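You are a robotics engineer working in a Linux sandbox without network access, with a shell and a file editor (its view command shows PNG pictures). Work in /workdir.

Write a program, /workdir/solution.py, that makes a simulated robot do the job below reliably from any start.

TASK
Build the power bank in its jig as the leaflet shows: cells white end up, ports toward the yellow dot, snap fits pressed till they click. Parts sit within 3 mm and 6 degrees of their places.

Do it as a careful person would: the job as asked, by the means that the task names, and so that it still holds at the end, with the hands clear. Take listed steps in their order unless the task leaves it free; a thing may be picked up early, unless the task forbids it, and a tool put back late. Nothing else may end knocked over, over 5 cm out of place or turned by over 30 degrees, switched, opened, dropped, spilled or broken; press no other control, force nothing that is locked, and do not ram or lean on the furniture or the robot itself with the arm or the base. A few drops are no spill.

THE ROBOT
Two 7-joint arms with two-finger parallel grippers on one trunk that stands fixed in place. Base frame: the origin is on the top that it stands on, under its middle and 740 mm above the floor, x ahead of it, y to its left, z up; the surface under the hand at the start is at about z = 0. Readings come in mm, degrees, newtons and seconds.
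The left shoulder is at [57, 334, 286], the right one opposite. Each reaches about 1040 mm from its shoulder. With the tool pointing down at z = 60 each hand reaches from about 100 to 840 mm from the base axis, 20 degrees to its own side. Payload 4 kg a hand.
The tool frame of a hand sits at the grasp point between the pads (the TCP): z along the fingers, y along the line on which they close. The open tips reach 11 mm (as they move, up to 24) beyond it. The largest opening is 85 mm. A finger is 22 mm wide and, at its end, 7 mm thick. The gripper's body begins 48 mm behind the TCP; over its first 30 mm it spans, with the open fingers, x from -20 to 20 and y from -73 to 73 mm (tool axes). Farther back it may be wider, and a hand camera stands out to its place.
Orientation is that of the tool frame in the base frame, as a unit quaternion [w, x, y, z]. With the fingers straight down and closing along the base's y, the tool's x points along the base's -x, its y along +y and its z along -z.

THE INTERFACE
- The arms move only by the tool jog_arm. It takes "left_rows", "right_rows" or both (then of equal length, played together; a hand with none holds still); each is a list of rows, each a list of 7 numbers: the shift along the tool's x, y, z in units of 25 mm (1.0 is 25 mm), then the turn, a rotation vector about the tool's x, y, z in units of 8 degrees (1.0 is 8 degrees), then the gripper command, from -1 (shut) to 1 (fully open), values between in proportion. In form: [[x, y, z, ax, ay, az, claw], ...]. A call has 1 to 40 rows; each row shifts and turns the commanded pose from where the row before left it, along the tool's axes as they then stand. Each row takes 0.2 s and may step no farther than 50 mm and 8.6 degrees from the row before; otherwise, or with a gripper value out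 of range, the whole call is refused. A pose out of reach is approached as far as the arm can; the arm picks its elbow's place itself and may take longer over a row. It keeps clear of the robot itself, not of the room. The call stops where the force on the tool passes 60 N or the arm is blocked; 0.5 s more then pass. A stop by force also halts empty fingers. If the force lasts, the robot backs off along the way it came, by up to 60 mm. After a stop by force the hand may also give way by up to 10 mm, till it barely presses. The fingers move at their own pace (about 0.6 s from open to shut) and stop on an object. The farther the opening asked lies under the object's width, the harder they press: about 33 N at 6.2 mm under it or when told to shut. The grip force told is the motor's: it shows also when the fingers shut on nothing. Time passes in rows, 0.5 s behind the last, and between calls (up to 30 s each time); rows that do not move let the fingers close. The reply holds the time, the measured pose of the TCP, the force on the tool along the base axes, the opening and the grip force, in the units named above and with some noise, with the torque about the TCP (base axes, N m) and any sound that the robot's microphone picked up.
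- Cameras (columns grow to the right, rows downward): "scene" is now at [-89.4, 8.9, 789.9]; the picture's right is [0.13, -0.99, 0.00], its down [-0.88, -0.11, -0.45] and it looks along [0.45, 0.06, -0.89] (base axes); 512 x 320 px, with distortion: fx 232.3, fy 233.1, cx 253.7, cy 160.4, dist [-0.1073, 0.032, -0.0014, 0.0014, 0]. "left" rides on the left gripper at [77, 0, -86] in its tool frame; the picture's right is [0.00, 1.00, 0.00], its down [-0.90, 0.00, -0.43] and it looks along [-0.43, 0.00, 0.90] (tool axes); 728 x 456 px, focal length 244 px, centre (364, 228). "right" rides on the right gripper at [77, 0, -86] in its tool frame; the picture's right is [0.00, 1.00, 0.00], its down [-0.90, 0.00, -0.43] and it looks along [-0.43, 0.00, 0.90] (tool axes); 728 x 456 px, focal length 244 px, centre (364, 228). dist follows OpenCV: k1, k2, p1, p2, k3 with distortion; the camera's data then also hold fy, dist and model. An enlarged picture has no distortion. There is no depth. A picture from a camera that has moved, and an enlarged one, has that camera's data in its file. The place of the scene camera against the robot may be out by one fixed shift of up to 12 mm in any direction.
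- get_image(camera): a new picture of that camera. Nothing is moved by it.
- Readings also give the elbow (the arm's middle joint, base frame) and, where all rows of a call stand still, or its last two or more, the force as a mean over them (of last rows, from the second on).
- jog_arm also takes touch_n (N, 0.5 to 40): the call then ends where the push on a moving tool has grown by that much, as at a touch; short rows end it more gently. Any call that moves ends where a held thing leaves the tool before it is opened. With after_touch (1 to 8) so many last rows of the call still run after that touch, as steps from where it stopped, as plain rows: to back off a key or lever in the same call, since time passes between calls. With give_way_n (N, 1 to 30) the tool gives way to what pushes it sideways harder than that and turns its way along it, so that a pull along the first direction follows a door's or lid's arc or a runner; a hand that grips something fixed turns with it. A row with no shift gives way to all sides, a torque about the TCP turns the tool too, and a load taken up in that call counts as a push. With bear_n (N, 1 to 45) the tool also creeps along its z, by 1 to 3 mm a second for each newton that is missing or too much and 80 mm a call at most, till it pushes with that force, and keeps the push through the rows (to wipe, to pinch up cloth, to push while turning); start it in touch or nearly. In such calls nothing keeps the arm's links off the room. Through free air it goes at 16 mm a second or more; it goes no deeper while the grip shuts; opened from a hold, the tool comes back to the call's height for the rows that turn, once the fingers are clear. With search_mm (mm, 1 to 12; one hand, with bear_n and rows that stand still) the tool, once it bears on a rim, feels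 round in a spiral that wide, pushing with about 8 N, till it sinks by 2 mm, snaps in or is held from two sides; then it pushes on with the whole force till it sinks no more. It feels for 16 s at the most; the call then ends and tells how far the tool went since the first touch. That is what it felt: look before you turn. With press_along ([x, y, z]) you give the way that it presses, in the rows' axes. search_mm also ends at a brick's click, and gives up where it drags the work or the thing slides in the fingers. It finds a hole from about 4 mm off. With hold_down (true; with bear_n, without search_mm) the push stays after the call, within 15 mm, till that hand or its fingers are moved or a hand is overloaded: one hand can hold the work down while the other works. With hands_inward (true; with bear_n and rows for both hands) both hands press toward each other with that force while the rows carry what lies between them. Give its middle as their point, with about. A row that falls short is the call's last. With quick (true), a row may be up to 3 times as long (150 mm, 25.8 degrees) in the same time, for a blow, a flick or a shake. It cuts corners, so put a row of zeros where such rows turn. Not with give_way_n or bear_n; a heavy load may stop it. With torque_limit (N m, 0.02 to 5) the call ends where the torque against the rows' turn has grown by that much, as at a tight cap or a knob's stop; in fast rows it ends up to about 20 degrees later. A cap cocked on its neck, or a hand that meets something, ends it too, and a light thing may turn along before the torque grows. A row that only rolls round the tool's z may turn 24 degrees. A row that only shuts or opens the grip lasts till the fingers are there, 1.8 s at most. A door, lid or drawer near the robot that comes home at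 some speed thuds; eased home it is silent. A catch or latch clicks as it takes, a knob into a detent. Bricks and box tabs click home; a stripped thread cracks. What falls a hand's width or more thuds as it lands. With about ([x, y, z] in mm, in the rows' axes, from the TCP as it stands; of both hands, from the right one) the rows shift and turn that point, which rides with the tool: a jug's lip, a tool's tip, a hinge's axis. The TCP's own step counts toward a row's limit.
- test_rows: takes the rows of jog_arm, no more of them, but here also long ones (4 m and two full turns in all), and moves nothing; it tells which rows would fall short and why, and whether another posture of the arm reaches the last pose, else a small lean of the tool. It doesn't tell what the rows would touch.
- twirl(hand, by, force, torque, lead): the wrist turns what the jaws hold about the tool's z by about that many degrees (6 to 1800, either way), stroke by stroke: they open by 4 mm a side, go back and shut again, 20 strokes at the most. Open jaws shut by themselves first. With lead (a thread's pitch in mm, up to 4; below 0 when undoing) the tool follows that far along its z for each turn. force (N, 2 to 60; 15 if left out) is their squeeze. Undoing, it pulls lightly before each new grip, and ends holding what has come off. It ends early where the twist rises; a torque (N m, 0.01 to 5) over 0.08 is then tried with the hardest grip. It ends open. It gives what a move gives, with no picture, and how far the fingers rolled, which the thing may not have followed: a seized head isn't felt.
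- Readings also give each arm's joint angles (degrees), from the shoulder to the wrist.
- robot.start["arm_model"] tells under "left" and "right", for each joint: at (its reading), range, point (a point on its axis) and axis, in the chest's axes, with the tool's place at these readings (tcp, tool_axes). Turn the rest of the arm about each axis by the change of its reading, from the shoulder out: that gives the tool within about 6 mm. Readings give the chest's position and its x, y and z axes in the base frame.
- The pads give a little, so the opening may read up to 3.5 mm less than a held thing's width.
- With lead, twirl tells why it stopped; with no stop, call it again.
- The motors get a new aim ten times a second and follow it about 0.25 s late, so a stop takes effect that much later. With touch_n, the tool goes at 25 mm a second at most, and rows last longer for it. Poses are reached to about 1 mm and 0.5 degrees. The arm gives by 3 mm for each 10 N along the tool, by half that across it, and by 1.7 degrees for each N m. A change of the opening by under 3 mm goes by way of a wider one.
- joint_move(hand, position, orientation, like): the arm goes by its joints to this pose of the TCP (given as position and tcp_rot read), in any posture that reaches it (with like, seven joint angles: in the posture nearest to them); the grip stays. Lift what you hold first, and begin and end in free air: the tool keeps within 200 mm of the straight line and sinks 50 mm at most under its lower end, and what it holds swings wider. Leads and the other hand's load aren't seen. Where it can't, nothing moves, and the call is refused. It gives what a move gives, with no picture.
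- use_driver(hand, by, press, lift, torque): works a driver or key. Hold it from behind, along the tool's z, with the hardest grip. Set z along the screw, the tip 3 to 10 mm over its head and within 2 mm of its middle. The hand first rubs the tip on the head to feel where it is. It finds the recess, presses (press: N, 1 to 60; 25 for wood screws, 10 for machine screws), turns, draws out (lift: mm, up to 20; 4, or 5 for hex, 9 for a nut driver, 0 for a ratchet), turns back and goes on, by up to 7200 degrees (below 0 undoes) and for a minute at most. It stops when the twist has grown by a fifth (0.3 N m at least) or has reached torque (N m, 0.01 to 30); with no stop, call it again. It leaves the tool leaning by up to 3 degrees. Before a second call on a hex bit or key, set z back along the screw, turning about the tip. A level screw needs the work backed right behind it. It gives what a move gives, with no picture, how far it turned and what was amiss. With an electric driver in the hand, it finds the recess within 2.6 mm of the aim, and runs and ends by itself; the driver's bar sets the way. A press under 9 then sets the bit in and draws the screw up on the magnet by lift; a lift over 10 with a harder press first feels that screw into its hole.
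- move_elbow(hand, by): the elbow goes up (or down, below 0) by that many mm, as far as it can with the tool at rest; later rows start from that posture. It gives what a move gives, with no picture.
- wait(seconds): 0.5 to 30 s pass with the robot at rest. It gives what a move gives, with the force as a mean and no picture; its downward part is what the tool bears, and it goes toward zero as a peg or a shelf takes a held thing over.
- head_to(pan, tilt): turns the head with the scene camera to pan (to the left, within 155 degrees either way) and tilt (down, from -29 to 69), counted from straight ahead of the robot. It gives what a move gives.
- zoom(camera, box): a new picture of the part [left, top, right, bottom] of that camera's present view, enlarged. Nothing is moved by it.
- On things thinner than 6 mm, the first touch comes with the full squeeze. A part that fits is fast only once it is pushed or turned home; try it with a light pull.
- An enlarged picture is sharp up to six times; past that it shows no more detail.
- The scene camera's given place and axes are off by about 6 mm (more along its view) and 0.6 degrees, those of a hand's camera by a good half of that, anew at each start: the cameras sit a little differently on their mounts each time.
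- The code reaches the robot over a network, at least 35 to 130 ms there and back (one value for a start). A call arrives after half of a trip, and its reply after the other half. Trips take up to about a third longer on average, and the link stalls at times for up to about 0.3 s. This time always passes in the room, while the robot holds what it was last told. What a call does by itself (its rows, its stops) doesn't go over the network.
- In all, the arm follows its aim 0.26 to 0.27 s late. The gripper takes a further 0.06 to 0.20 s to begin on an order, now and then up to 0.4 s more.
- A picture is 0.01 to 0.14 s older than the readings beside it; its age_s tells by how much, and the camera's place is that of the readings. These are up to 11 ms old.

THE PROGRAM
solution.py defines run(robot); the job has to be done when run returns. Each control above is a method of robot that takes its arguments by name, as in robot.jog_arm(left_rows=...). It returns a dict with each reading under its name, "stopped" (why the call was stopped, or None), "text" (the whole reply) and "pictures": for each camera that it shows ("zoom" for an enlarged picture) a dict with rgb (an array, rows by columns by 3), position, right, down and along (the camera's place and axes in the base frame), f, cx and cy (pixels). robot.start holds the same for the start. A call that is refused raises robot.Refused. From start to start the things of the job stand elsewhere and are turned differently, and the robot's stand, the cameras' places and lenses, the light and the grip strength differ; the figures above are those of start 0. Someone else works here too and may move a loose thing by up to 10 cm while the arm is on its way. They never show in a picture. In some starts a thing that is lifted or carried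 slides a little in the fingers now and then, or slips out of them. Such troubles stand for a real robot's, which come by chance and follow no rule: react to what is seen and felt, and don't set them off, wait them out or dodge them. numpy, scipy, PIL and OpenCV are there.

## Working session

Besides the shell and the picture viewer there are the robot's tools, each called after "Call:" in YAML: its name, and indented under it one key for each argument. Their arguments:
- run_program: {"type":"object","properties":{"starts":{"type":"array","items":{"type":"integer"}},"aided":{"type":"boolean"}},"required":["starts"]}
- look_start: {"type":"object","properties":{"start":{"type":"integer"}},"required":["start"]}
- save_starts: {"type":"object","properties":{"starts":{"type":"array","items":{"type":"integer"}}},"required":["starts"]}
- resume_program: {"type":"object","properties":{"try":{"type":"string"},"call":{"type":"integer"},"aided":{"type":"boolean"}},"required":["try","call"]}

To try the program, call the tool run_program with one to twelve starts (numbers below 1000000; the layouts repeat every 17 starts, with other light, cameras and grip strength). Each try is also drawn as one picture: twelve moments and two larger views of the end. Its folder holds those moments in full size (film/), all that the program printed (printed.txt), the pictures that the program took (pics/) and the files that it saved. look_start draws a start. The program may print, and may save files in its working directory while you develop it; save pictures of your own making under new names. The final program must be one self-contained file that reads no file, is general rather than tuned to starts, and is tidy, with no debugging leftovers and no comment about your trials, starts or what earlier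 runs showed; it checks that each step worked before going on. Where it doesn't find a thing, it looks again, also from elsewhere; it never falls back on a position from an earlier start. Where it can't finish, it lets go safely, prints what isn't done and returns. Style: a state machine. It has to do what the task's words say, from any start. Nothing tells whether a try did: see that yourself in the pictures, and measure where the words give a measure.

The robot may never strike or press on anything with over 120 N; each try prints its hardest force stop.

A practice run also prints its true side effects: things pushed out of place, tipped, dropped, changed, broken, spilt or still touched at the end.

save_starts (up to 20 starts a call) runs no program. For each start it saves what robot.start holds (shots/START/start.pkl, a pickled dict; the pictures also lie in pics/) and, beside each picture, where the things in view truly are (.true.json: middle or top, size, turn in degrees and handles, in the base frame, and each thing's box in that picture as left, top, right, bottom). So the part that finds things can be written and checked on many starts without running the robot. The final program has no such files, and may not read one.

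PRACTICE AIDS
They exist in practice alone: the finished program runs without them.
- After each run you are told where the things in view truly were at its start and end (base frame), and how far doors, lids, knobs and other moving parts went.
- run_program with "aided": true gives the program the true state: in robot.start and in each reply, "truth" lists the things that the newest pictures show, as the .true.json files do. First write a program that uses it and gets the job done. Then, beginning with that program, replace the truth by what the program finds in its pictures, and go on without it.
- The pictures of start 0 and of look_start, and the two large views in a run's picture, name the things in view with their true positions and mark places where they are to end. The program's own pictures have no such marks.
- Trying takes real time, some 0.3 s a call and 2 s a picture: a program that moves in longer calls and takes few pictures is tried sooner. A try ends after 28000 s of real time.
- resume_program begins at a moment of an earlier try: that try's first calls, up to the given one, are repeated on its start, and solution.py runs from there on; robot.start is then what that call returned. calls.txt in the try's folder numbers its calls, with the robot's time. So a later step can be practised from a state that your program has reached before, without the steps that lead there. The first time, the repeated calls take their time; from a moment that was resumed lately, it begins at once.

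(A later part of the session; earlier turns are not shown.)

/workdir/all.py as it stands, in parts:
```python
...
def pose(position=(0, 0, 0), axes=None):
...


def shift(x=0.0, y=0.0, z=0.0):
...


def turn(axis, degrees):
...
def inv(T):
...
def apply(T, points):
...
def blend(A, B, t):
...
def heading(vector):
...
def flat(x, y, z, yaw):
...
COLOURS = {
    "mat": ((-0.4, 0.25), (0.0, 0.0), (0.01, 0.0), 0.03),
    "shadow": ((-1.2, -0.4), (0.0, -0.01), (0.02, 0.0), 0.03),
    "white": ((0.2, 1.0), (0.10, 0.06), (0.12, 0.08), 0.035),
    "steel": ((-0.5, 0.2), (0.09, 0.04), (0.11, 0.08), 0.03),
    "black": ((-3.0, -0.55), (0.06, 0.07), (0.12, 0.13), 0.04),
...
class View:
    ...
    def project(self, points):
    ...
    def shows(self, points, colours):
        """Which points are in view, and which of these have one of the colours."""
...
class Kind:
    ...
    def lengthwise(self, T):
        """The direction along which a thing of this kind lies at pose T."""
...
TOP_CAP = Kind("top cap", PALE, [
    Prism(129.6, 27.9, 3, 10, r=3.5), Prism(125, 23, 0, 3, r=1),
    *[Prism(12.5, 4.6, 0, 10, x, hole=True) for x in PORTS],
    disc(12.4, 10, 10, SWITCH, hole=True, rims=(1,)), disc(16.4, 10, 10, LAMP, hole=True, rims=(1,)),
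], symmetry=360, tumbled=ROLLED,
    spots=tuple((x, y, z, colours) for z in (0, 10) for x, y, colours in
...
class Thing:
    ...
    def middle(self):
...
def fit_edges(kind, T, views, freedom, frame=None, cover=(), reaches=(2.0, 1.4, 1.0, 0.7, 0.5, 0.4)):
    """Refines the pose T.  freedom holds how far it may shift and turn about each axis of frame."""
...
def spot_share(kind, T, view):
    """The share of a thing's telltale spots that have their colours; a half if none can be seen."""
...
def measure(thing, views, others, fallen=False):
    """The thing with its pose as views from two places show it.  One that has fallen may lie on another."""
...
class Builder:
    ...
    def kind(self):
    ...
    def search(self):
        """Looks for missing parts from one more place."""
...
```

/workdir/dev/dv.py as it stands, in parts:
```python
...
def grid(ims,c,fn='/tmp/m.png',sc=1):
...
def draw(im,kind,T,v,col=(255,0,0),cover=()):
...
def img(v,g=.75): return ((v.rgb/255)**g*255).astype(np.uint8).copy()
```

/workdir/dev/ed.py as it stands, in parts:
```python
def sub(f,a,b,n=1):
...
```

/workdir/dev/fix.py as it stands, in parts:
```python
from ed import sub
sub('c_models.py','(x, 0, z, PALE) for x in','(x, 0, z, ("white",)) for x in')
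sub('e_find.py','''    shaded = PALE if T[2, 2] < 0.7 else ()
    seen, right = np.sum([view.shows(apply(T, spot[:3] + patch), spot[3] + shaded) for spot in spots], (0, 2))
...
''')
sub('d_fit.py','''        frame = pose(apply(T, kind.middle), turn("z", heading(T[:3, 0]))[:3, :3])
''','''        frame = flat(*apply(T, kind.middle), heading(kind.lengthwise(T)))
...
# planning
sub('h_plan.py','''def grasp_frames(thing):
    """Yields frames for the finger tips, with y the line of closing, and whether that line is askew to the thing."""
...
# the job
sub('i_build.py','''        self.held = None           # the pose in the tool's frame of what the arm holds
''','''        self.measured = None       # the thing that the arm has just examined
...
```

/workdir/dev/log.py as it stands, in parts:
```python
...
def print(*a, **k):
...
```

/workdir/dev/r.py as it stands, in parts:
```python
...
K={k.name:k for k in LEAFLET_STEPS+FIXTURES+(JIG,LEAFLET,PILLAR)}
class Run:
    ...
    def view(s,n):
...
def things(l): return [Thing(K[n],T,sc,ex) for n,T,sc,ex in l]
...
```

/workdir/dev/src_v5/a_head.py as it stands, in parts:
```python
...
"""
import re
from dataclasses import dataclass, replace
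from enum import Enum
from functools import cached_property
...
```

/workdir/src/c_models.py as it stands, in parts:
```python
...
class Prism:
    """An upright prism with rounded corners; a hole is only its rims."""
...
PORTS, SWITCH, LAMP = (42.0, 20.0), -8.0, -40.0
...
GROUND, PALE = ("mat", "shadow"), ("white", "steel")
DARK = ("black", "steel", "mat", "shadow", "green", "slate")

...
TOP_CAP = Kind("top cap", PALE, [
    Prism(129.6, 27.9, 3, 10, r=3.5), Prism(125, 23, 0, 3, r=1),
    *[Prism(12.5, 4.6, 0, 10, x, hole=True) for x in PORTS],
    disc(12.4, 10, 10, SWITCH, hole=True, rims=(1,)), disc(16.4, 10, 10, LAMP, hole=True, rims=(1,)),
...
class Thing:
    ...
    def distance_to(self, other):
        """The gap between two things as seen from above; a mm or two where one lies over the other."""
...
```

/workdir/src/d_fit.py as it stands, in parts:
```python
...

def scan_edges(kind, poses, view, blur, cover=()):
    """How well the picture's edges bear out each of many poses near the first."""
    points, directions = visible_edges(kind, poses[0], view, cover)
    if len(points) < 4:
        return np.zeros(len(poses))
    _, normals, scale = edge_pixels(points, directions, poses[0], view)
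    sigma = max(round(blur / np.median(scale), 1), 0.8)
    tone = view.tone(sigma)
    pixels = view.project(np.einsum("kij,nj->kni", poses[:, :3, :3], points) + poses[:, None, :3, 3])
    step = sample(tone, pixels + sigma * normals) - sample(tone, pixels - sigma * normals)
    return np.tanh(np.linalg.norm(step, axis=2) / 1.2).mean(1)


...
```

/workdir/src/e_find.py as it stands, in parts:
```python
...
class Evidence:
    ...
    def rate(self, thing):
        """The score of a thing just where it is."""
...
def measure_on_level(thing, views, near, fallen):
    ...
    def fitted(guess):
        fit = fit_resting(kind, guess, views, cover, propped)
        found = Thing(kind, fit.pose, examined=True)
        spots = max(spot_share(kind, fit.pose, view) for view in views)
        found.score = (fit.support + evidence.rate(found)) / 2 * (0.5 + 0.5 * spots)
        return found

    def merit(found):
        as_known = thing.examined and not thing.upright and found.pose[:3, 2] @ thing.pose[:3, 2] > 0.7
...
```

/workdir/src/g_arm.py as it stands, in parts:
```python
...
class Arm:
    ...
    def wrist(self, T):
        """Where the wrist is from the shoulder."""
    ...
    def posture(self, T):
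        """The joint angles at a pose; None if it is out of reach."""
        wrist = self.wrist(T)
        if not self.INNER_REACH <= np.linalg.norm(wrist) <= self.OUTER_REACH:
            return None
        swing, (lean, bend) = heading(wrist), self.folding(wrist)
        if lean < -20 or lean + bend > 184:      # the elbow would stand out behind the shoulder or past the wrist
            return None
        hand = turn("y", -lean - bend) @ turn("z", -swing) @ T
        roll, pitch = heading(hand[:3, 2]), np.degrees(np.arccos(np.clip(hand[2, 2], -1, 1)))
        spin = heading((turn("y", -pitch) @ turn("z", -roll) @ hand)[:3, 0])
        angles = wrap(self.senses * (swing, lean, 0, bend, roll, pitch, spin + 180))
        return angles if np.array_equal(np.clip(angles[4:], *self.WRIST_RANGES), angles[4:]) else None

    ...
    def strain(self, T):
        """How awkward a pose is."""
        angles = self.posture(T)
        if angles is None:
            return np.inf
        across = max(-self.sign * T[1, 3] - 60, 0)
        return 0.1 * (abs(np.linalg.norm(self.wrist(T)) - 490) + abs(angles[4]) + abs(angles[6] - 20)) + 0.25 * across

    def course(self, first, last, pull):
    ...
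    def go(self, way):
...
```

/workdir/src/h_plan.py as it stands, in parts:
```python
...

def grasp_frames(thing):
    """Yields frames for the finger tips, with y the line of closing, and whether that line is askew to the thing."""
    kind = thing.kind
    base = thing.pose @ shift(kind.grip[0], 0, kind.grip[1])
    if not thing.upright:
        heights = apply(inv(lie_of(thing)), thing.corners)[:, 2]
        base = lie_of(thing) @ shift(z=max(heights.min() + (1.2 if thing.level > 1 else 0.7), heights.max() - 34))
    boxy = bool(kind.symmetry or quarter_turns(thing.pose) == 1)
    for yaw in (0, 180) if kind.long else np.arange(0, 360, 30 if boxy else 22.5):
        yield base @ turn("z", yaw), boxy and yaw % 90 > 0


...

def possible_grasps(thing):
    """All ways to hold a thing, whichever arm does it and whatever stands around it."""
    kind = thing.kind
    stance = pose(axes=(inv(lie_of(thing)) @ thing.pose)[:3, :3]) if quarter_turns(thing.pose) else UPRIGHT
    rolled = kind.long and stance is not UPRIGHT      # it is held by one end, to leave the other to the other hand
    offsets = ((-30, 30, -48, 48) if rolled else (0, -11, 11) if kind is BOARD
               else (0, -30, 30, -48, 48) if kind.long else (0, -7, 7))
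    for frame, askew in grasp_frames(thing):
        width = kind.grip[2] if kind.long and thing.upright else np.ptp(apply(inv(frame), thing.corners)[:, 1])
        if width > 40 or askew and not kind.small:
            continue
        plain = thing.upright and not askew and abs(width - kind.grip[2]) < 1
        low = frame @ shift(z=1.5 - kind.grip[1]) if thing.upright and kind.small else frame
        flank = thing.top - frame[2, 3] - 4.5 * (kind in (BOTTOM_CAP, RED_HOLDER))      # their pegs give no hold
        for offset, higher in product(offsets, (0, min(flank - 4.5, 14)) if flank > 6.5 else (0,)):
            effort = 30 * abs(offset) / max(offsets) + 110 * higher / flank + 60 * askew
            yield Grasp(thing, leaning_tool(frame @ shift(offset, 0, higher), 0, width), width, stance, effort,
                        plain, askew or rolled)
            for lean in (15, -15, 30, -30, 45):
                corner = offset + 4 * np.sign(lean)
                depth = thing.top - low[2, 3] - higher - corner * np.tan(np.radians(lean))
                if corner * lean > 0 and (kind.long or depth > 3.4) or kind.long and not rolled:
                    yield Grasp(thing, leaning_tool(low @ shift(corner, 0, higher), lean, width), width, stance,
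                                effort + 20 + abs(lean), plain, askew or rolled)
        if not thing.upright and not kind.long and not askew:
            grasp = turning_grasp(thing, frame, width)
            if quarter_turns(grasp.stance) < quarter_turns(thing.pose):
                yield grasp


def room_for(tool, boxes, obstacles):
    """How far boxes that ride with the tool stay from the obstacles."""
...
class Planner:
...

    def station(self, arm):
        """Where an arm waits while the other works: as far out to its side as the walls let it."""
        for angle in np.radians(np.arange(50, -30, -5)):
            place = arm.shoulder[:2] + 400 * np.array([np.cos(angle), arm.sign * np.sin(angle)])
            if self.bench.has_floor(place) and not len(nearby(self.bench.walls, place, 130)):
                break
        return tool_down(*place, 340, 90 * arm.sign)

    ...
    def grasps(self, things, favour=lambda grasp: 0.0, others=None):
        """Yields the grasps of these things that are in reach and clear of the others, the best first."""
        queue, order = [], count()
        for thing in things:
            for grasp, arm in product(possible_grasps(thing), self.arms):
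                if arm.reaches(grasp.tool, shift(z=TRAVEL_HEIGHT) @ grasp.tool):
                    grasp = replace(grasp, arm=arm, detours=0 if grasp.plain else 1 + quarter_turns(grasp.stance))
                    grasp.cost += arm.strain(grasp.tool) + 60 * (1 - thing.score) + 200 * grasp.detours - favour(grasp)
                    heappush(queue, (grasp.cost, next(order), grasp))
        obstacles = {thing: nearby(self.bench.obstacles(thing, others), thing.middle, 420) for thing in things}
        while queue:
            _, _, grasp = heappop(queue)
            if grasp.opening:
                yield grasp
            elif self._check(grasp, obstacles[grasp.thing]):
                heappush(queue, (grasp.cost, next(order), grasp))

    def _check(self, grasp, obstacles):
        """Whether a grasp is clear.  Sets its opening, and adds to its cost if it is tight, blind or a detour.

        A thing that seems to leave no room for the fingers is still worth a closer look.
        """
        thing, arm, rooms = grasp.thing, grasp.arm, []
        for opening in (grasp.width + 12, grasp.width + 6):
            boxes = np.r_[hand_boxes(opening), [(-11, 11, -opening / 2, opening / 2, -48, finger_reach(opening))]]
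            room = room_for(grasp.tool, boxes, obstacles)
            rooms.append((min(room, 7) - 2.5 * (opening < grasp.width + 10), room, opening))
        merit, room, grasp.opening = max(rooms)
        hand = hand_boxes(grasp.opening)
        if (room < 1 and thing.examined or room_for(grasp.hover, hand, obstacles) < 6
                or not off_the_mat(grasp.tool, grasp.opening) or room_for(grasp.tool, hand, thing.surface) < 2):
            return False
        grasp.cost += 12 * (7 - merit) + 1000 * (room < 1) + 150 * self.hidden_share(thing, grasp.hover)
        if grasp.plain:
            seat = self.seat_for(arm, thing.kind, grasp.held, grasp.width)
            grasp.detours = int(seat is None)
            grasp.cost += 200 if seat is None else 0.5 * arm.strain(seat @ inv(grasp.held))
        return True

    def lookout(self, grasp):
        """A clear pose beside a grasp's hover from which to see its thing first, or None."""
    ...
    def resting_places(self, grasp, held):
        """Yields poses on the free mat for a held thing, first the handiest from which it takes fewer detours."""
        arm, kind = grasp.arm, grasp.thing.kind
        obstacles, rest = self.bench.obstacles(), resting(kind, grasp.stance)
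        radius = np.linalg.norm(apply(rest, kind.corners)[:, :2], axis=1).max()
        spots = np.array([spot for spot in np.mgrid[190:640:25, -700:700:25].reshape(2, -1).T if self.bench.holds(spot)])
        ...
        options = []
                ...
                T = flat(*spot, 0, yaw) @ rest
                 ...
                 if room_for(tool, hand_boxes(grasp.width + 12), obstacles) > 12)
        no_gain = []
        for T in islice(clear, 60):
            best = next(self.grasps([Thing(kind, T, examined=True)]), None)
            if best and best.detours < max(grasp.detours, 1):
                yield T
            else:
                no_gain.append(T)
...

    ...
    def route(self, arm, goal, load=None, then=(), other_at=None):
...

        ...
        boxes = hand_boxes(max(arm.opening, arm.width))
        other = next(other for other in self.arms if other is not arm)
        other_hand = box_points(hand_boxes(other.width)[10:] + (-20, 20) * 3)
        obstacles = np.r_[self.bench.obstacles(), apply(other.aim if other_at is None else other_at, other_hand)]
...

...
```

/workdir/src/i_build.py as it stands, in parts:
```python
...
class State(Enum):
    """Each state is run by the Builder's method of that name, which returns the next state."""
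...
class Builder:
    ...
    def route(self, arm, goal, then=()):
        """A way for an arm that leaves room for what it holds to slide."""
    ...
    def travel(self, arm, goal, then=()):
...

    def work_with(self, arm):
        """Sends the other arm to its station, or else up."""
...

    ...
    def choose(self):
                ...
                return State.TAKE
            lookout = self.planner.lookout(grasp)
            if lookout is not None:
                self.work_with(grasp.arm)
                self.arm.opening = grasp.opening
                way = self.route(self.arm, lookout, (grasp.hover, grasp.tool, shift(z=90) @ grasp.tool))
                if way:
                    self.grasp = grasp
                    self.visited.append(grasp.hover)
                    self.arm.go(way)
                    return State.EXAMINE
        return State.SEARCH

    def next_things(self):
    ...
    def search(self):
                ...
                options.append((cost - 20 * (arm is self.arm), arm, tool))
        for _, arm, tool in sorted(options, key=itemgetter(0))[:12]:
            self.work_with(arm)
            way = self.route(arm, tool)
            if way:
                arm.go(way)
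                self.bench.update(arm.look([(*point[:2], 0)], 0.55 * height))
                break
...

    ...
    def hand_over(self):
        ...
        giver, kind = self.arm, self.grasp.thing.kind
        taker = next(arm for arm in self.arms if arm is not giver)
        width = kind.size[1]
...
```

```bash
cd /workdir/dev; (for s in 108 123; do timeout 250 python3 dry.py fallen $s | cut -c1-170 | awk '/!!/{k=$3;if(n[k]++>2)next}1'; done) > /tmp/a.txt & cat > x.py <<'E'
from r import *
import dv,time
R=Run('026_start95')
def th(t): return '%s %s yaw %.0f tilt %.0f s %.2f' % (t.kind.name, t.middle.round(1), heading(t.kind.lengthwise(t.pose)), np.degrees(np.arccos(np.clip(t.pose[2, 2], -1, 1))),t.score)
old=dv.fit_resting
def m(kind,T,views,cover,p):
    r=old(kind,T,views,cover,p);print('   ',th(Thing(kind,T)),'->',th(Thing(kind,r.pose,r.support)),[round(spot_share(kind,r.pose,v),2) for v in views]);return r
dv.fit_resting=m
C=R.C[63];o=things(R.C[60][3]);r=measure(Thing(TOP_CAP,flat(456,28,22,86)),[R.view(n) for n in C[1]],o,True);print(th(r))
E
timeout 300 python3 x.py; wait; cat /tmp/a.txt
```

```text
    top cap [456.  28.  27.] yaw 86 tilt 0 s 1.00 -> top cap [455.7  28.5  22.9] yaw 86 tilt 1 s 0.78 [np.float64(0.33), np.float64(0.4)]
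    top cap [456.8  31.   27. ] yaw 86 tilt 0 s 1.00 -> top cap [455.7  28.6  23. ] yaw 86 tilt 1 s 0.78 [np.float64(0.33), np.float64(0.4)]
    top cap [456.8  31.   27. ] yaw -95 tilt 0 s 1.00 -> top cap [455.8  28.4  23.4] yaw -94 tilt 1 s 0.65 [np.float64(0.0), np.float64(0.16)]
    top cap [456.5  27.4  27. ] yaw 86 tilt 180 s 1.00 -> top cap [455.8  28.4  26.2] yaw 86 tilt 179 s 0.81 [np.float64(0.4), np.float64(0.4)]
    top cap [456.5  27.4  27. ] yaw -95 tilt 180 s 1.00 -> top cap [455.7  28.4  26.2] yaw -94 tilt 179 s 0.82 [np.float64(0.0), np.float64(0.32)]
    top cap [463.2  30.7  35.9] yaw 86 tilt 90 s 1.00 -> top cap [461.4  17.4  13.9] yaw 86 tilt 90 s 0.58 [np.float64(0.68), 0.5]
    top cap [463.2  30.7  35.9] yaw -95 tilt 90 s 1.00 -> top cap [462.5  18.   13.9] yaw -94 tilt 90 s 0.52 [np.float64(0.2), 0.5]
    top cap [463.2  30.7  35.9] yaw 86 tilt 90 s 1.00 -> top cap [462.5  18.   13.9] yaw 86 tilt 90 s 0.52 [np.float64(0.04), 0.5]
    top cap [463.2  30.7  35.9] yaw -95 tilt 90 s 1.00 -> top cap [461.5  17.8  13.9] yaw -94 tilt 90 s 0.59 [np.float64(0.56), 0.5]
top cap [455.7  28.5  22.9] yaw 86 tilt 1 s 0.61
108 ok cell [ 445. -127.    9.] yaw -126 tilt 90 t=97 cpu=17 ex 3 det 2 ho 0 se 0 tr 0 ['arms', 'hand-pillar ', 'pole']
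    0 layout 6 jig [380. -70.   8.] cell [ 445. -127.    9.] yaw -126 tilt 90 near [('jig', 5)]
   10 choose -> EXAMINE cpu 1.5 ('left', 'cell [ 445. -126.    9.] yaw -128 tilt 90', 'yaw -128 lean -30 w 18 det 2 cost 502')
   13 examine -> CHOOSE cpu 0.2 
   13 choose -> TAKE cpu 0.3 ('left', 'cell [ 445. -126.    9.] yaw -125 tilt 90', 'yaw -125 lean -30 w 18 det 2 cost 459')
   19 take -> CARRY cpu 0.3 
   19 carry -> DETOUR cpu 0.0 
   29 lies cell [240. -51.   9.] yaw -150 tilt 90
   31 detour -> CHOOSE cpu 4.6 
   38 !! pole joint choose left [184.  11. 137.] 91
   39 !! pole joint choose left [184.  11. 137.] 91
   39 !! pole joint choose left [186.  -7. 135.] 78
   42 choose -> EXAMINE cpu 0.9 ('left', 'cell [240. -50.   9.] yaw -150 tilt 90', 'yaw -150 lean 50 w 18 det 1 cost 211')
   45 examine -> CHOOSE cpu 0.1 
   45 choose -> TAKE cpu 0.2 ('left', 'cell [240. -51.   9.] yaw -151 tilt 90', 'yaw -151 lean 50 w 18 det 1 cost 168')
   50 take -> CARRY cpu 0.4 
   50 carry -> DETOUR cpu 0.0 
   52 !! arms joint detour left [217. -46. 151.] 94
   52 !! arms joint detour left [216. -44. 151.] 91
   52 !! arms joint detour left [215. -42. 151.] 89
   67 lies cell [190.   0.  33.] yaw 60 tilt 0
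   68 !! hand-pillar  jog detour left [169. -36.  84.] pillar of the robot [  57. -334.  165.] yaw 0 tilt 0
   69 !! hand-pillar  jog detour left [166. -41.  91.] pillar of the robot [  57. -334.  165.] yaw 0 tilt 0
   69 detour -> CHOOSE cpu 5.2 
   73 choose -> EXAMINE cpu 1.2 ('left', 'cell [190.  -0.  33.] yaw 60 tilt 0', 'yaw 82 lean 0 w 18 det 0 cost 2')
   75 examine -> CHOOSE cpu 0.1 
   75 choose -> TAKE cpu 1.4 ('left', 'cell [190.   0.  33.] yaw 59 tilt 0', 'yaw 82 lean -0 w 18 det 0 cost -41')
   83 take -> CARRY cpu 0.3 
   86 carry -> INSERT cpu 0.2 
   92 insert -> ADVANCE cpu 0.3 
   92 advance -> CHOOSE cpu 0.0 
   92 choose -> WITHDRAW cpu 0.0 
   97 withdraw -> DONE cpu 0.3 
   97 PRINT The power bank is built.
123 ok cell [325.  93.   9.] yaw -68 tilt 90 t=100 cpu=14 ex 3 det 2 ho 0 se 0 tr 0 ['arms', 'hand-part', 'hand-pillar ', 'pole']
    0 layout 4 jig [380. -70.   8.] cell [325.  93.   9.] yaw -68 tilt 90 near []
    6 choose -> EXAMINE cpu 0.8 ('right', 'cell [325.  93.   9.] yaw -66 tilt 90', 'yaw -66 lean 30 w 18 det 2 cost 565')
    8 examine -> CHOOSE cpu 0.1 
    8 choose -> TAKE cpu 0.3 ('right', 'cell [325.  93.   9.] yaw -68 tilt 90', 'yaw -68 lean 30 w 18 det 2 cost 516')
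   11 !! hand-part jog take right [331.  78.  32.] sleeve [252. 121.  46.] yaw -72 tilt 0
   11 !! hand-part jog take right [330.  81.  27.] sleeve [252. 121.  46.] yaw -72 tilt 0
   14 take -> CARRY cpu 0.2 
   14 carry -> DETOUR cpu 0.0 
   27 !! pole joint detour right [175.  41. 177.] 94
   27 !! pole joint detour right [176.  45. 178.] 88
   27 !! pole joint detour right [177.  48. 178.] 82
   36 lies cell [190.  50.   9.] yaw 150 tilt 90
   38 detour -> CHOOSE cpu 3.7 
   42 choose -> EXAMINE cpu 0.3 ('right', 'cell [190.  50.   9.] yaw 150 tilt 90', 'yaw -210 lean 50 w 18 det 1 cost 211')
   44 examine -> CHOOSE cpu 0.1 
   44 choose -> TAKE cpu 0.1 ('right', 'cell [190.  50.   9.] yaw 150 tilt 90', 'yaw -210 lean 50 w 18 det 1 cost 168')
   50 take -> CARRY cpu 0.2 
   50 carry -> DETOUR cpu 0.0 
   52 !! arms joint detour right [182.  25. 179.] 94
   52 !! arms joint detour right [182.  24. 180.] 90
   52 !! arms joint detour right [182.  23. 180.] 86
   67 lies cell [190.  -0.  33.] yaw -60 tilt 0
   69 !! hand-pillar  jog detour right [169.  36.  82.] pillar of the robot [ 57. 334. 165.] yaw 0 tilt 0
   69 !! hand-pillar  jog detour right [166.  41.  90.] pillar of the robot [ 57. 334. 165.] yaw 0 tilt 0
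   70 detour -> CHOOSE cpu 4.9 
   73 choose -> EXAMINE cpu 1.2 ('right', 'cell [190.   0.  33.] yaw -60 tilt 0', 'yaw -82 lean 0 w 18 det 0 cost 3')
   76 examine -> CHOOSE cpu 0.1 
   76 choose -> TAKE cpu 1.2 ('right', 'cell [190.   0.  33.] yaw -60 tilt 0', 'yaw -82 lean -0 w 18 det 0 cost -40')
   83 take -> CARRY cpu 0.2 
   87 carry -> INSERT cpu 0.3 
   93 insert -> ADVANCE cpu 0.3 
   93 advance -> CHOOSE cpu 0.0 
   93 choose -> WITHDRAW cpu 0.0 
  100 withdraw -> DONE cpu 0.4 
  100 PRINT The power bank is built.
```

```bash
cd /workdir/dev; (timeout 250 python3 dry.py fallen 111 | cut -c1-170 | awk '/!!/{k=$3;if(n[k]++>2)next}1' | head -20) > /tmp/a.txt & cat > x.py <<'E'
from r import *
R=Run('026_start95')
T=flat(455.8,28.4,26.6,86)@turn('x',180)@shift(0,0,-5)
ims=[]
for n in (R.C[63][1][1],R.C[60][1][1]):
    v=R.view(n);f=fit_edges(TOP_CAP,T,[v],(2,2,2,1,1,2));im=draw(img(v),TOP_CAP,f.pose,v);print(f.support)
    P=v.project(apply(f.pose,TOP_CAP.corners));x0,y0=np.maximum(P.min(0).astype(int)-8,0);x1,y1=P.max(0).astype(int)+8
    ims+=[cv2.resize(a[y0:y1,x0:x1],None,fx=2.6,fy=2.6,interpolation=cv2.INTER_CUBIC) for a in (img(v),im)]
grid(ims,4)
E
timeout 300 python3 x.py; wait; cat /tmp/a.txt
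```

```text
0.9521126747131348
0.9504244327545166
111 ok button [294. 232.   6.] yaw -57 tilt 90 t=96 cpu=14 ex 3 det 2 ho 0 se 0 tr 0 ['hand-mat']
    0 layout 9 jig [380. 230.   8.] button [294. 232.   6.] yaw -57 tilt 90 near []
    6 choose -> EXAMINE cpu 0.9 ('right', 'button [291. 233.   6.] yaw -58 tilt 90', 'yaw 32 lean -0 w 9 det 2 cost 480')
    8 examine -> CHOOSE cpu 0.1 
    8 choose -> TAKE cpu 0.3 ('right', 'button [293. 232.   6.] yaw -57 tilt 90', 'yaw 33 lean -0 w 9 det 2 cost 412')
   14 take -> CARRY cpu 0.2 
   14 carry -> DETOUR cpu 0.0 
   29 lies button [389.  25.   6.] yaw 150 tilt 90
   32 detour -> CHOOSE cpu 4.8 
   44 choose -> EXAMINE cpu 1.1 ('right', 'button [390.  25.   6.] yaw 150 tilt 90', 'yaw -210 lean 50 w 12 det 1 cost 211')
   46 examine -> CHOOSE cpu 0.1 
   46 choose -> TAKE cpu 0.5 ('right', 'button [389.  25.   6.] yaw 150 tilt 90', 'yaw -210 lean 50 w 12 det 1 cost 168')
   52 take -> CARRY cpu 0.2 
   52 carry -> DETOUR cpu 0.0 
   65 !! hand-mat jog detour [399. -16.  20.]
   66 lies button [415. -25.   5.] yaw -30 tilt 0
   66 !! hand-mat jog detour [399. -16.  20.]
   66 !! hand-mat jog detour [399. -16.  20.]
   68 detour -> CHOOSE cpu 3.6 
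   74 choose -> EXAMINE cpu 0.8 ('right', 'button [415. -25.   5.] yaw -30 tilt 0', 'yaw -120 lean -0 w 12 det 0 cost 18')
```

View /tmp/m.png

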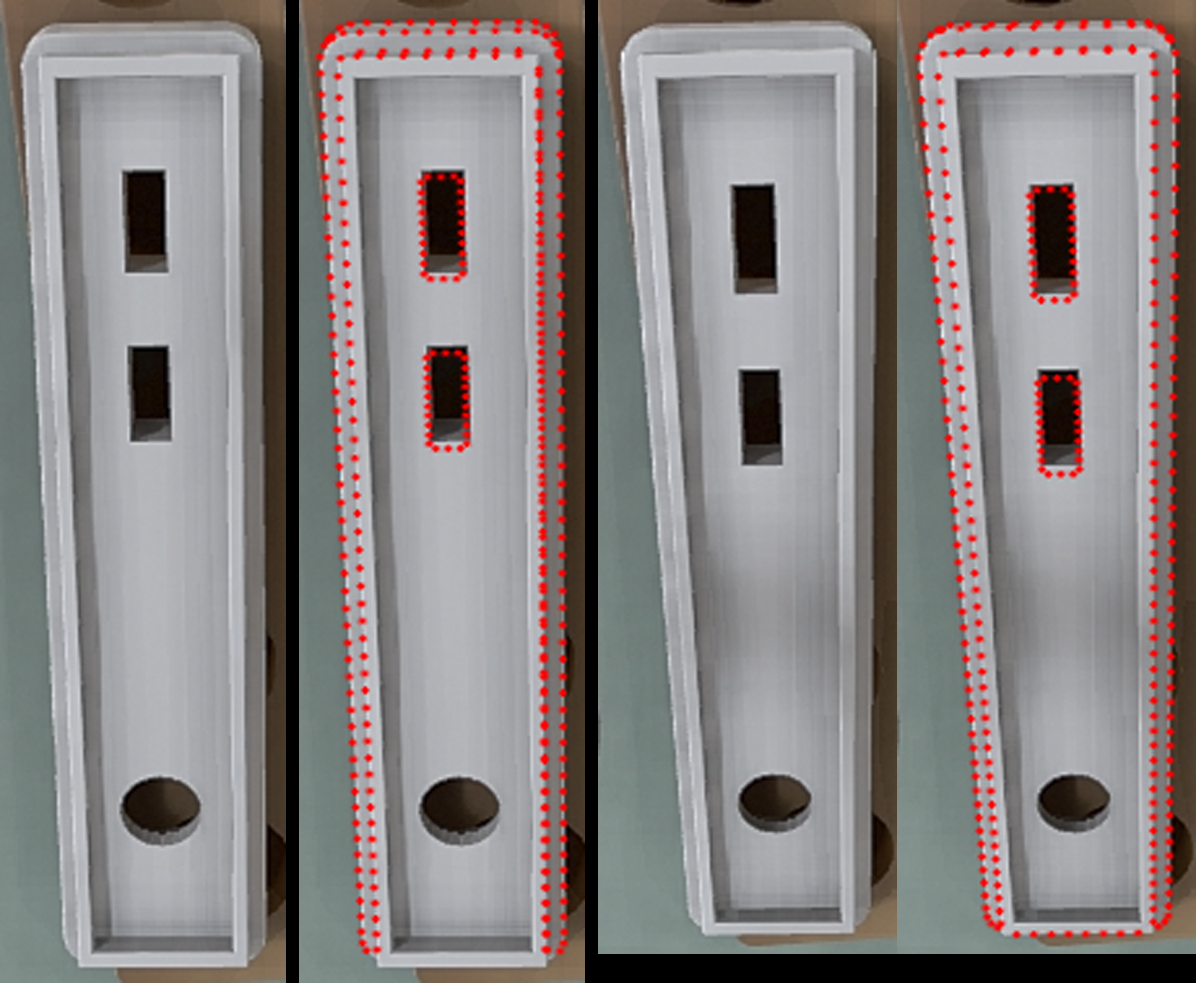

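```bash
cd /workdir/dev; python3 - <<'E'
from ed import *
sub('c_models.py','''DARK = ("black", "steel", "mat", "shadow", "green", "slate")''','''DARK = tuple(colour for colour in COLOURS if colour != "white")''')
sub('c_models.py','''Prism(125, 23, 0, 3, r=1),
    *[Prism(12.5, 4.6, 0, 10, x, hole=True) for x in PORTS],''','''Prism(125, 23, 0, 3, r=1), Prism(120.6, 18.8, 0, 0, hole=True, rims=(0,)),
    *[Prism(12.5, 4.6, 0, 10, x, hole=True) for x in PORTS],''')
sub('g_arm.py','''        across = max(-self.sign * T[1, 3] - 60, 0)
        return 0.1 * (abs(np.linalg.norm(self.wrist(T)) - 490) + abs(angles[4]) + abs(angles[6] - 20)) + 0.25 * across
''','''        wrist = self.wrist(T)
        x, y, _ = wrist + self.shoulder
        across = max(-self.sign * T[1, 3] - 60, 0)
        near_trunk = max(np.interp(self.sign * y, (-330, -80, 120, 330), (320, 170, 170, -40)) - x, 0)
        return (0.1 * (abs(np.linalg.norm(wrist) - 490) + abs(angles[4]) + abs(angles[6] - 20))
                + 0.25 * across + 2 * near_trunk)
''')
sub('h_plan.py','''        if (room < 1 and thing.examined or room_for(grasp.hover, hand, obstacles) < 6
                or not off_the_mat''','''        if (room < 1 and thing.examined or room_for(grasp.hover, hand, obstacles) < 6
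                or room_for(blend(grasp.tool, grasp.hover, 0.4), hand[10:], obstacles) < 2
                or not off_the_mat''')
sub('h_plan.py','''def grasp_frames(thing):
    """Yields frames for the finger tips, with y the line of closing, and whether that line is askew to the thing."""''','''def grasp_frames(thing, jig):
    """Yields frames for the finger tips, with y the line of closing, and whether that line is askew to the thing."""''')
sub('h_plan.py','''    for yaw in (0, 180) if kind.long else np.arange(0, 360, 30 if boxy else 22.5):
        yield base @ turn("z", yaw), boxy and yaw % 90 > 0
''','''    yaws = [0, 180] if kind.long else list(np.arange(0, 360, 30 if boxy else 22.5))
    if not kind.long and thing.distance_to(jig) < 50:      # beside the stack there may be room only along it
        yaws += [heading((inv(base) @ jig.pose)[:3, 0]) + yaw for yaw in (90, 270)]
    for yaw in yaws:
        yield base @ turn("z", yaw), boxy and 0.5 < yaw % 90 < 89.5
''')
sub('h_plan.py','def possible_grasps(thing):','def possible_grasps(thing, jig):')
sub('h_plan.py','in grasp_frames(thing):','in grasp_frames(thing, jig):')
sub('h_plan.py','product(possible_grasps(thing), self.arms)','product(possible_grasps(thing, self.bench.jig), self.arms)')
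sub('h_plan.py','''        no_gain = []
        for T in islice(clear, 60):
            best = next(self.grasps([Thing(kind, T, examined=True)]), None)
            if best and best.detours < max(grasp.detours, 1):
                yield T
''','''        no_gain = []
        for T in islice(clear, 60):
            best = next(self.grasps([Thing(kind, T, examined=True)]), None)
            if best and best.detours < max(grasp.detours, 1) and best.cost < 200 * best.detours + 110:
                yield T
''')
sub('i_build.py','''            lookout = self.planner.lookout(grasp)
            if lookout is not None:
                self.work_with(grasp.arm)
                self.arm.opening = grasp.opening
                way = self.route(self.arm, lookout, (grasp.hover, grasp.tool, shift(z=90) @ grasp.tool))
                if way:
                    self.grasp = grasp
                    self.visited.append(grasp.hover)
                    self.arm.go(way)
                    return State.EXAMINE
        return State.SEARCH
''','''            lookout = self.planner.lookout(grasp)
            if lookout is not None and self.could_go(grasp.arm, lookout):
                self.grasp = grasp
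                self.visited.append(grasp.hover)
                self.work_with(grasp.arm)
                self.arm.opening = grasp.opening
                self.travel(self.arm, lookout, (grasp.hover, grasp.tool, shift(z=90) @ grasp.tool))
                return State.EXAMINE
        return State.SEARCH
''')
sub('i_build.py','''    def work_with(self, arm):''','''    def could_go(self, arm, goal):
        """Whether an empty hand has a way to goal once the other is at its station."""
        return self.planner.route(arm, goal, other_at=self.planner.station(self.planner.other(arm))) is not None

    def work_with(self, arm):''')
sub('i_build.py','''        for _, arm, tool in sorted(options, key=itemgetter(0))[:12]:
            self.work_with(arm)
            way = self.route(arm, tool)
            if way:
                arm.go(way)
''','''        for _, arm, tool in sorted(options, key=itemgetter(0))[:30]:
            if self.could_go(arm, tool):
                self.work_with(arm)
                self.travel(arm, tool)
''')
sub('i_build.py',"taker = next(arm for arm in self.arms if arm is not giver)","taker = self.planner.other(giver)")
sub('h_plan.py',"        other = next(other for other in self.arms if other is not arm)\n","        other = self.other(arm)\n")
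sub('h_plan.py','''    def station(self, arm):''','''    def other(self, arm):
        return self.arms[arm is self.arms[0]]

    def station(self, arm):''')
E
cat > x.py <<'E'
from r import *
import dv,time
R=Run('026_start95')
def th(t): return '%s %s yaw %.0f tilt %.0f s %.2f' % (t.kind.name, t.middle.round(1), heading(t.kind.lengthwise(t.pose)), np.degrees(np.arccos(np.clip(t.pose[2, 2], -1, 1))),t.score)
old=dv.fit_resting
def m(kind,T,views,cover,p):
    r=old(kind,T,views,cover,p)
    if abs(T[2,2])>.7: print('   ',th(Thing(kind,T)),'->',th(Thing(kind,r.pose,r.support)),[round(float(spot_share(kind,r.pose,v)),2) for v in views])
    return r
dv.fit_resting=m
for c in (63,47):
    C=R.C[c];o=things(R.C[min(c,60)][3]);r=measure(Thing(TOP_CAP,flat(456,28,22,86)) if c>60 else things(C[2])[0],[R.view(n) for n in C[1]],o,True);print(th(r))
E
timeout 300 python3 x.py & timeout 550 python3 dry.py fallen "[109,150,130,146,108,123]"; wait
```

```text
    top cap [456.  28.  27.] yaw 86 tilt 0 s 1.00 -> top cap [455.7  28.5  22.9] yaw 86 tilt 1 s 0.78 [1.0, 1.0]
    top cap [456.8  31.   27. ] yaw 86 tilt 0 s 1.00 -> top cap [455.7  28.6  23. ] yaw 86 tilt 1 s 0.78 [1.0, 1.0]
    top cap [456.8  31.   27. ] yaw -95 tilt 0 s 1.00 -> top cap [455.8  28.4  23.4] yaw -94 tilt 1 s 0.65 [0.5, 0.56]
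    top cap [456.5  27.4  27. ] yaw 86 tilt 180 s 1.00 -> top cap [455.8  28.5  26.6] yaw 86 tilt 180 s 0.84 [1.0, 1.0]
    top cap [456.5  27.4  27. ] yaw -95 tilt 180 s 1.00 -> top cap [455.8  28.4  26.5] yaw -94 tilt 180 s 0.85 [0.5, 0.6]
top cap [455.7  28.5  22.9] yaw 86 tilt 1 s 0.87
    top cap [ 330.9 -532.4    5. ] yaw -93 tilt 0 s 1.00 -> top cap [ 330.6 -532.4    5. ] yaw -93 tilt 0 s 0.56 [1.0, 1.0]
    top cap [ 330.3 -533.6    5. ] yaw 87 tilt 0 s 1.00 -> top cap [ 330.6 -532.5    5. ] yaw 87 tilt 0 s 0.44 [0.33, 0.6]
    top cap [ 330.3 -533.6    5. ] yaw -93 tilt 0 s 1.00 -> top cap [ 330.6 -532.5    5. ] yaw -93 tilt 0 s 0.56 [1.0, 1.0]
    top cap [ 330.4 -531.9    5. ] yaw 87 tilt 180 s 1.00 -> top cap [ 330.7 -532.     5. ] yaw 87 tilt 180 s 0.75 [0.47, 0.52]
    top cap [ 330.4 -531.9    5. ] yaw -93 tilt 180 s 1.00 -> top cap [ 330.7 -532.     5. ] yaw -93 tilt 180 s 0.78 [1.0, 1.0]
top cap [ 330.7 -532.     5. ] yaw -93 tilt 180 s 0.88
109 ok cell [ 361. -214.   33.] yaw -20 tilt 180 t=172 cpu=44 ex 5 det 4 ho 0 se 0 tr 0 
150 ok cell [ 477. -159.    9.] yaw 18 tilt 90 t=190 cpu=35 ex 6 det 5 ho 0 se 0 tr 0 
130 ok button [ 335. -222.    6.] yaw 45 tilt 90 t=163 cpu=50 ex 6 det 5 ho 0 se 0 tr 0 ['hand-mat']
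146 FAIL button [415. -96.   6.] yaw 68 tilt 90 t=180 cpu=118 ex 1 det 0 ho 0 se 21 tr 0 
108 ok cell [ 445. -127.    9.] yaw -126 tilt 90 t=103 cpu=12 ex 3 det 2 ho 0 se 0 tr 0 
123 ok cell [325.  93.   9.] yaw -68 tilt 90 t=90 cpu=12 ex 3 det 2 ho 0 se 0 tr 0 ['hand-part']
```

```bash
cd /workdir/dev; python3 - <<'E'
from ed import *
sub('h_plan.py','''        no_gain = []
        for T in islice(clear, 60):
            best = next(self.grasps([Thing(kind, T, examined=True)]), None)
            if best and best.detours < max(grasp.detours, 1) and best.cost < 200 * best.detours + 110:
                yield T
            else:
                no_gain.append(T)
        yield from no_gain
''','''        second_best = []
        for T in islice(clear, 60):
            cost = min((next_grasp.cost for next_grasp in islice(self.grasps([Thing(kind, T, examined=True)]), 1)),
                       default=np.inf)
            if cost < 200 * max(grasp.detours, 1) - 90:
                yield T
            else:
                second_best.append((cost, T))
        yield from (T for _, T in sorted(second_best, key=itemgetter(0)))
''')
sub('a_head.py',"import re\n","import re\nfrom copy import copy\n")
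sub('d_fit.py','''def scan_edges(''','''def hole_support(kind, T, views, cover):
    """How well views bear out a thing's holes, which tell best which side is up; a half if none shows."""
    holes = copy(kind)
    holes.prisms = [prism for prism in kind.prisms if prism.hole]
    fit = holes.prisms and fit_edges(holes, T, views, (1, 1, 0, 0, 0, 0), cover=cover, reaches=(0.7, 0.4))
    return fit.support if fit and fit.count > 15 else 0.5


def scan_edges(''')
sub('e_find.py','''        found.score = (fit.support + evidence.rate(found)) / 2 * (0.5 + 0.5 * spots)
''','''        found.score = (fit.support + evidence.rate(found)) / 2 * (0.5 + 0.5 * spots)
        if fallen and not kind.small:
            found.score += 0.3 * (hole_support(kind, fit.pose, views, cover) - 0.6)
''')
E
cat > x.py <<'E'
from r import *
import dv,time,re
def th(t): return '%s %s yaw %.0f tilt %.0f s %.2f' % (t.kind.name, t.middle.round(1), heading(t.kind.lengthwise(t.pose)), np.degrees(np.arccos(np.clip(t.pose[2, 2], -1, 1))),t.score)
old=dv.hole_support
def m(kind,T,views,cover):
    r=old(kind,T,views,cover);H.append('%.0f/%.0f:%.2f'%(heading(kind.lengthwise(T)),np.degrees(np.arccos(np.clip(T[2, 2], -1, 1))),r));return r
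dv.hole_support=m
R=Run('026_start95');H=[]
r=measure(Thing(TOP_CAP,flat(456,28,22,86)),[R.view(n) for n in R.C[63][1]],things(R.C[60][3]),True);print(th(r),H)
for f in sorted(glob.glob('/workdir/runs/02[1-6]*/data.pkl')):
    name=f.split('/')[3];R=Run(name);L=open(f[:-8]+'log.txt').read();n=0
    for c,C in enumerate(R.C):
        if C[0]=='measure' and len(C)>5 and C[5] and C[2][0][0] in K and not K[C[2][0][0]].small and n<2:
            n+=1;H=[];r=measure(things(C[2])[0],[R.view(n) for n in C[1]],things(C[3]),True);l=re.search('measure case %d .*'%c,L)[0]
            print(name,c,th(r),'| was',th(things(C[4])[0])[len(r.kind.name):],l[l.find('TRUE'):] if 'TRUE' in l else '','\n      ',' '.join(H),flush=True)
E
timeout 560 python3 x.py & timeout 550 python3 dry.py fallen "150" | cut -c1-170 | grep -v "^ *[0-9]* \(take\|carry\|examine\)"; wait
```

```text
top cap [455.7  28.5  22.9] yaw 86 tilt 1 s 0.89 ['86/1:0.66', '86/1:0.66', '-94/1:0.33', '86/180:0.73', '-94/180:0.80', '86/90:0.69', '-94/89:0.72', '86/90:0.64', '-94/90:0.72']
021_start44 22 cell [409.5 -37.3   9.1] yaw 158 tilt 90 s 0.53 | was  [409.5 -37.3   9.1] yaw 158 tilt 90 s 0.56 TRUE [411.0, -35.0, 19.0] yaw -119.0 tilt 69 
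       0/0:0.12 0/0:0.34 0/180:0.50 158/90:0.50 -22/90:0.50
021_start44 25 cell [ 433.8 -203.7   33. ] yaw 0 tilt 0 s 1.05 | was  [ 433.8 -203.7   33. ] yaw 0 tilt 0 s 0.93 TRUE [434.0, -204.0, 33.0] yaw 137.0 tilt 0 
       0/0:1.00 0/0:1.00 0/180:0.50 23/90:0.62 -157/90:0.50
021_start47 38 charge board [ 353.4 -119.2    6.5] yaw 149 tilt 0 s 0.97 | was  [ 353.4 -119.2    6.5] yaw 149 tilt 0 s 0.88 TRUE [353.0, -119.0, 7.0] yaw -31.0 tilt 0 
       149/0:0.89 149/0:0.89 -31/0:0.81 150/132:0.40 -30/132:0.31 147/132:0.44 -33/132:0.12
021_start49 31 red cell holder [379.6  38.7  64.7] yaw 89 tilt 9 s 0.22 | was  [379.6  38.7  64.7] yaw 89 tilt 9 s 0.25 TRUE [380.0, 30.0, 35.0] yaw -90.0 tilt 0 
       89/9:0.50 127/9:0.50 125/157:0.26 54/156:0.33 126/170:0.32 127/91:0.33 54/89:0.45
150 ok cell [ 477. -159.    9.] yaw 18 tilt 90 t=190 cpu=28 ex 6 det 5 ho 0 se 0 tr 0 
    0 layout 14 jig [ 380. -120.    8.] cell [ 477. -159.    9.] yaw 18 tilt 90 near [('leaflet', 9)]
    5 choose -> EXAMINE cpu 0.6 ('left', 'cell [ 476. -159.    9.] yaw 17 tilt 90', 'yaw 17 lean -0 w 18 det 2 cost 437')
    7 choose -> TAKE cpu 0.1 ('left', 'cell [ 477. -159.    9.] yaw 18 tilt 90', 'yaw 18 lean -0 w 18 det 2 cost 393')
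   28 lies cell [566. 200.   9.] yaw 150 tilt 90
   31 detour -> CHOOSE cpu 2.3 
   33 choose -> EXAMINE cpu 0.3 ('left', 'cell [565. 200.   9.] yaw 150 tilt 90', 'yaw -210 lean -0 w 18 det 2 cost 391')
   35 choose -> TAKE cpu 0.9 ('left', 'cell [566. 200.   9.] yaw 151 tilt 90', 'yaw -209 lean -0 w 18 det 2 cost 348')
   49 lies cell [540. 250.   9.] yaw 179 tilt 90
   52 detour -> CHOOSE cpu 2.5 
   53 choose -> EXAMINE cpu 1.1 ('left', 'cell [540. 250.   9.] yaw 180 tilt 90', 'yaw -180 lean -0 w 18 det 2 cost 390')
   56 choose -> TAKE cpu 1.4 ('left', 'cell [539. 249.   9.] yaw 179 tilt 90', 'yaw -181 lean -0 w 18 det 2 cost 347')
   70 lies cell [566. 200.   9.] yaw 150 tilt 90
   72 detour -> CHOOSE cpu 2.4 
   83 choose -> EXAMINE cpu 0.7 ('left', 'cell [565. 200.   9.] yaw 150 tilt 90', 'yaw -30 lean -0 w 18 det 2 cost 409')
   85 choose -> TAKE cpu 1.0 ('left', 'cell [566. 200.   9.] yaw 150 tilt 90', 'yaw -30 lean -0 w 18 det 2 cost 366')
  112 lies cell [540. 250.   9.] yaw -120 tilt 90
  114 detour -> CHOOSE cpu 4.2 
  131 choose -> EXAMINE cpu 1.4 ('left', 'cell [540. 250.   9.] yaw -120 tilt 90', 'yaw -120 lean 50 w 18 det 1 cost 213')
  133 choose -> TAKE cpu 0.1 ('left', 'cell [540. 250.   9.] yaw -121 tilt 90', 'yaw -121 lean 50 w 18 det 1 cost 170')
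  157 lies cell [540. 200.  33.] yaw 60 tilt 0
  159 detour -> CHOOSE cpu 3.7 
  163 choose -> EXAMINE cpu 1.4 ('left', 'cell [540. 200.  33.] yaw 60 tilt 0', 'yaw -210 lean 0 w 18 det 0 cost -7')
  166 choose -> TAKE cpu 1.1 ('left', 'cell [540. 200.  33.] yaw 60 tilt 0', 'yaw -210 lean -0 w 18 det 0 cost -50')
  185 insert -> ADVANCE cpu 0.2 
  185 advance -> CHOOSE cpu 0.0 
  185 choose -> WITHDRAW cpu 0.0 
  190 withdraw -> DONE cpu 0.3 
  190 PRINT The power bank is built.
021_start49 34 red cell holder [291.   76.4   9.2] yaw 101 tilt 0 s 0.92 | was  [291.   76.4   9.2] yaw 101 tilt 0 s 0.95 TRUE [291.0, 77.0, 9.0] yaw 101.0 tilt 0 
       101/0:0.50 101/0:0.50 101/159:0.15 101/159:0.11 101/180:0.12 101/90:0.67 101/90:0.50
021_start50 8 bottom cap [395.8  33.1  34.6] yaw 54 tilt 90 s 0.20 | was  [388.8  40.   20. ] yaw 50 tilt 179 s 0.24 TRUE [321.0, 34.0, 13.0] yaw 136.0 tilt 171 
       90/1:0.50 53/7:0.50 50/157:0.50 51/159:0.50 51/179:0.50 54/90:0.50 52/89:0.50 90/0:0.50 49/14:0.50 48/159:0.50 48/158:0.50 48/170:0.50 102/90:0.50 96/90:0.50
021_start50 11 bottom cap [320.3  35.   11.5] yaw 136 tilt 171 s 0.81 | was  [319.7  35.9  18.7] yaw 136 tilt 9 s 0.71 TRUE [321.0, 34.0, 13.0] yaw 136.0 tilt 171 
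       136/9:0.50 136/9:0.50 136/159:0.50 136/166:0.50 136/171:0.50 136/91:0.50 136/90:0.50 136/9:0.50 136/8:0.50 136/161:0.50 136/160:0.50 136/171:0.50 136/90:0.50 136/89:0.50
023_start51 11 cell [264.6 175.4  33. ] yaw 0 tilt 0 s 0.89 | was  [264.6 175.4  33. ] yaw 7 tilt 0 s 0.80 TRUE [265.0, 175.0, 33.0] yaw 148.0 tilt 180 
       7/0:0.89 0/0:0.92 0/180:0.50 121/90:0.50 -59/90:0.56
023_start51 19 top cap [215.  -24.6   5. ] yaw -91 tilt 180 s 0.94 | was  [215.  -24.6   5. ] yaw -91 tilt 180 s 0.85 TRUE [215.0, -25.0, 5.0] yaw 90.0 tilt 180 
       -91/0:0.33 89/0:0.17 -91/0:0.33 89/180:0.65 -91/180:0.81 89/90:0.17 -91/90:0.20 89/90:0.21 -91/90:0.23
023_start53 14 cell [479.3 370.1  33. ] yaw 0 tilt 0 s 1.05 | was  [479.3 370.1  33. ] yaw 0 tilt 0 s 0.92 TRUE [479.0, 370.0, 33.0] yaw -18.0 tilt 0 
       0/0:1.00 0/0:1.00 0/180:0.50 161/90:0.50 -20/90:0.39
023_start53 17 cell [504.7 330.9  33. ] yaw 0 tilt 0 s 1.07 | was  [504.7 330.9  33. ] yaw 0 tilt 0 s 0.95 TRUE [505.0, 331.0, 33.0] yaw -26.0 tilt 0 
       0/0:1.00 0/0:1.00 0/180:0.50 90/90:0.50 -90/90:0.63
023_start61 32 red cell holder [ 345.4 -132.2   92.7] yaw 126 tilt 11 s 0.22 | was  [ 399.8 -139.9   83.2] yaw 55 tilt 89 s 0.28 TRUE [380.0, -170.0, 35.0] yaw 90.0 tilt 0 
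       91/9:0.50 126/11:0.50 126/160:0.38 125/154:0.30 125/170:0.29 125/91:0.34 55/89:0.44
023_start61 35 red cell holder [229.9 -94.8   9.2] yaw 74 tilt 0 s 0.93 | was  [229.9 -94.8   9.2] yaw 74 tilt 0 s 0.96 TRUE [230.0, -95.0, 9.0] yaw 74.0 tilt 0 
       74/0:0.50 74/0:0.50 74/159:0.18 74/159:0.14 74/180:0.07 72/90:0.50 74/90:0.50
023_start62 8 cell [373.8 225.5  33. ] yaw 0 tilt 0 s 1.02 | was  [373.8 225.5  33. ] yaw 0 tilt 0 s 0.90 TRUE [374.0, 226.0, 33.0] yaw 106.0 tilt 0 
       0/0:1.00 0/0:1.00 0/180:0.50 136/90:0.50 -44/90:0.57
023_start62 14 top cap [ 179.5 -669.3    5. ] yaw 172 tilt 0 s 0.97 | was  [ 179.5 -669.3    5. ] yaw 172 tilt 0 s 0.85 TRUE [179.0, -669.0, 5.0] yaw -7.0 tilt 0 
       172/0:0.92 172/0:0.91 -8/0:0.17 173/180:0.29 -8/180:0.11 173/90:0.26 -8/90:0.28 172/90:0.38 -7/90:0.17
025_start77 43 charge board [ 287.5 -180.5    6.5] yaw -100 tilt 0 s 1.04 | was  [ 287.5 -180.5    6.5] yaw -100 tilt 0 s 0.93 TRUE [288.0, -180.0, 7.0] yaw 80.0 tilt 0 
       -100/0:0.96 80/0:0.90 -100/0:0.92 80/132:0.39 -100/132:0.39 80/132:0.35 -100/132:0.23
025_start77 55 top cap [166.2 165.4   5. ] yaw 65 tilt 0 s 1.02 | was  [166.2 165.4   5. ] yaw 65 tilt 0 s 0.91 TRUE [166.0, 165.0, 5.0] yaw -115.0 tilt 0 
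       65/0:0.96 65/0:0.96 -115/0:0.21 64/180:0.34 -116/180:0.11 65/90:0.46 -116/90:0.20 64/90:0.29 -115/90:0.23
026_start91 75 cell [384.2 -55.1  33. ] yaw 0 tilt 0 s 0.49 | was  [350.3 -39.2  15.6] yaw -2 tilt 96 s 0.46 TRUE [316.0, -37.0, 15.0] yaw -120.0 tilt 102 
       90/0:0.28 0/0:0.50 0/180:0.50 175/90:0.50 -4/90:0.50
026_start91 77 cell [314.8 -36.4  16.2] yaw 172 tilt 101 s 0.91 | was  [320.1 -37.   16.8] yaw -7 tilt 88 s 0.58 TRUE [316.0, -37.0, 15.0] yaw -120.0 tilt 102 
       -1/90:0.50 0/0:0.39 0/180:0.50 173/95:0.66 -7/88:0.50 -7/90:0.50 0/0:0.45 0/180:0.50 172/101:1.00 -9/75:0.50 -8/90:0.50 0/0:0.57 0/180:0.50 172/101:1.00 -8/79:0.50
026_start95 47 top cap [ 330.7 -532.     5. ] yaw -93 tilt 180 s 0.94 | was  [ 330.7 -532.     5. ] yaw -93 tilt 180 s 0.87 TRUE [331.0, -532.0, 5.0] yaw 87.0 tilt 180 
       -93/0:0.59 87/0:0.32 -93/0:0.59 87/180:0.62 -93/180:0.79 87/90:0.37 -93/90:0.32 86/90:0.31 -93/90:0.49
026_start95 49 top cap [ 330.8 -532.     5. ] yaw -93 tilt 180 s 0.97 | was  [ 330.8 -532.     5. ] yaw -93 tilt 180 s 0.89 TRUE [331.0, -532.0, 5.0] yaw 87.0 tilt 180 
       -93/180:0.79 87/0:0.31 -93/0:0.66 87/180:0.78 -93/180:0.79 87/90:0.35 -93/90:0.41 87/90:0.40 -93/90:0.42
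```

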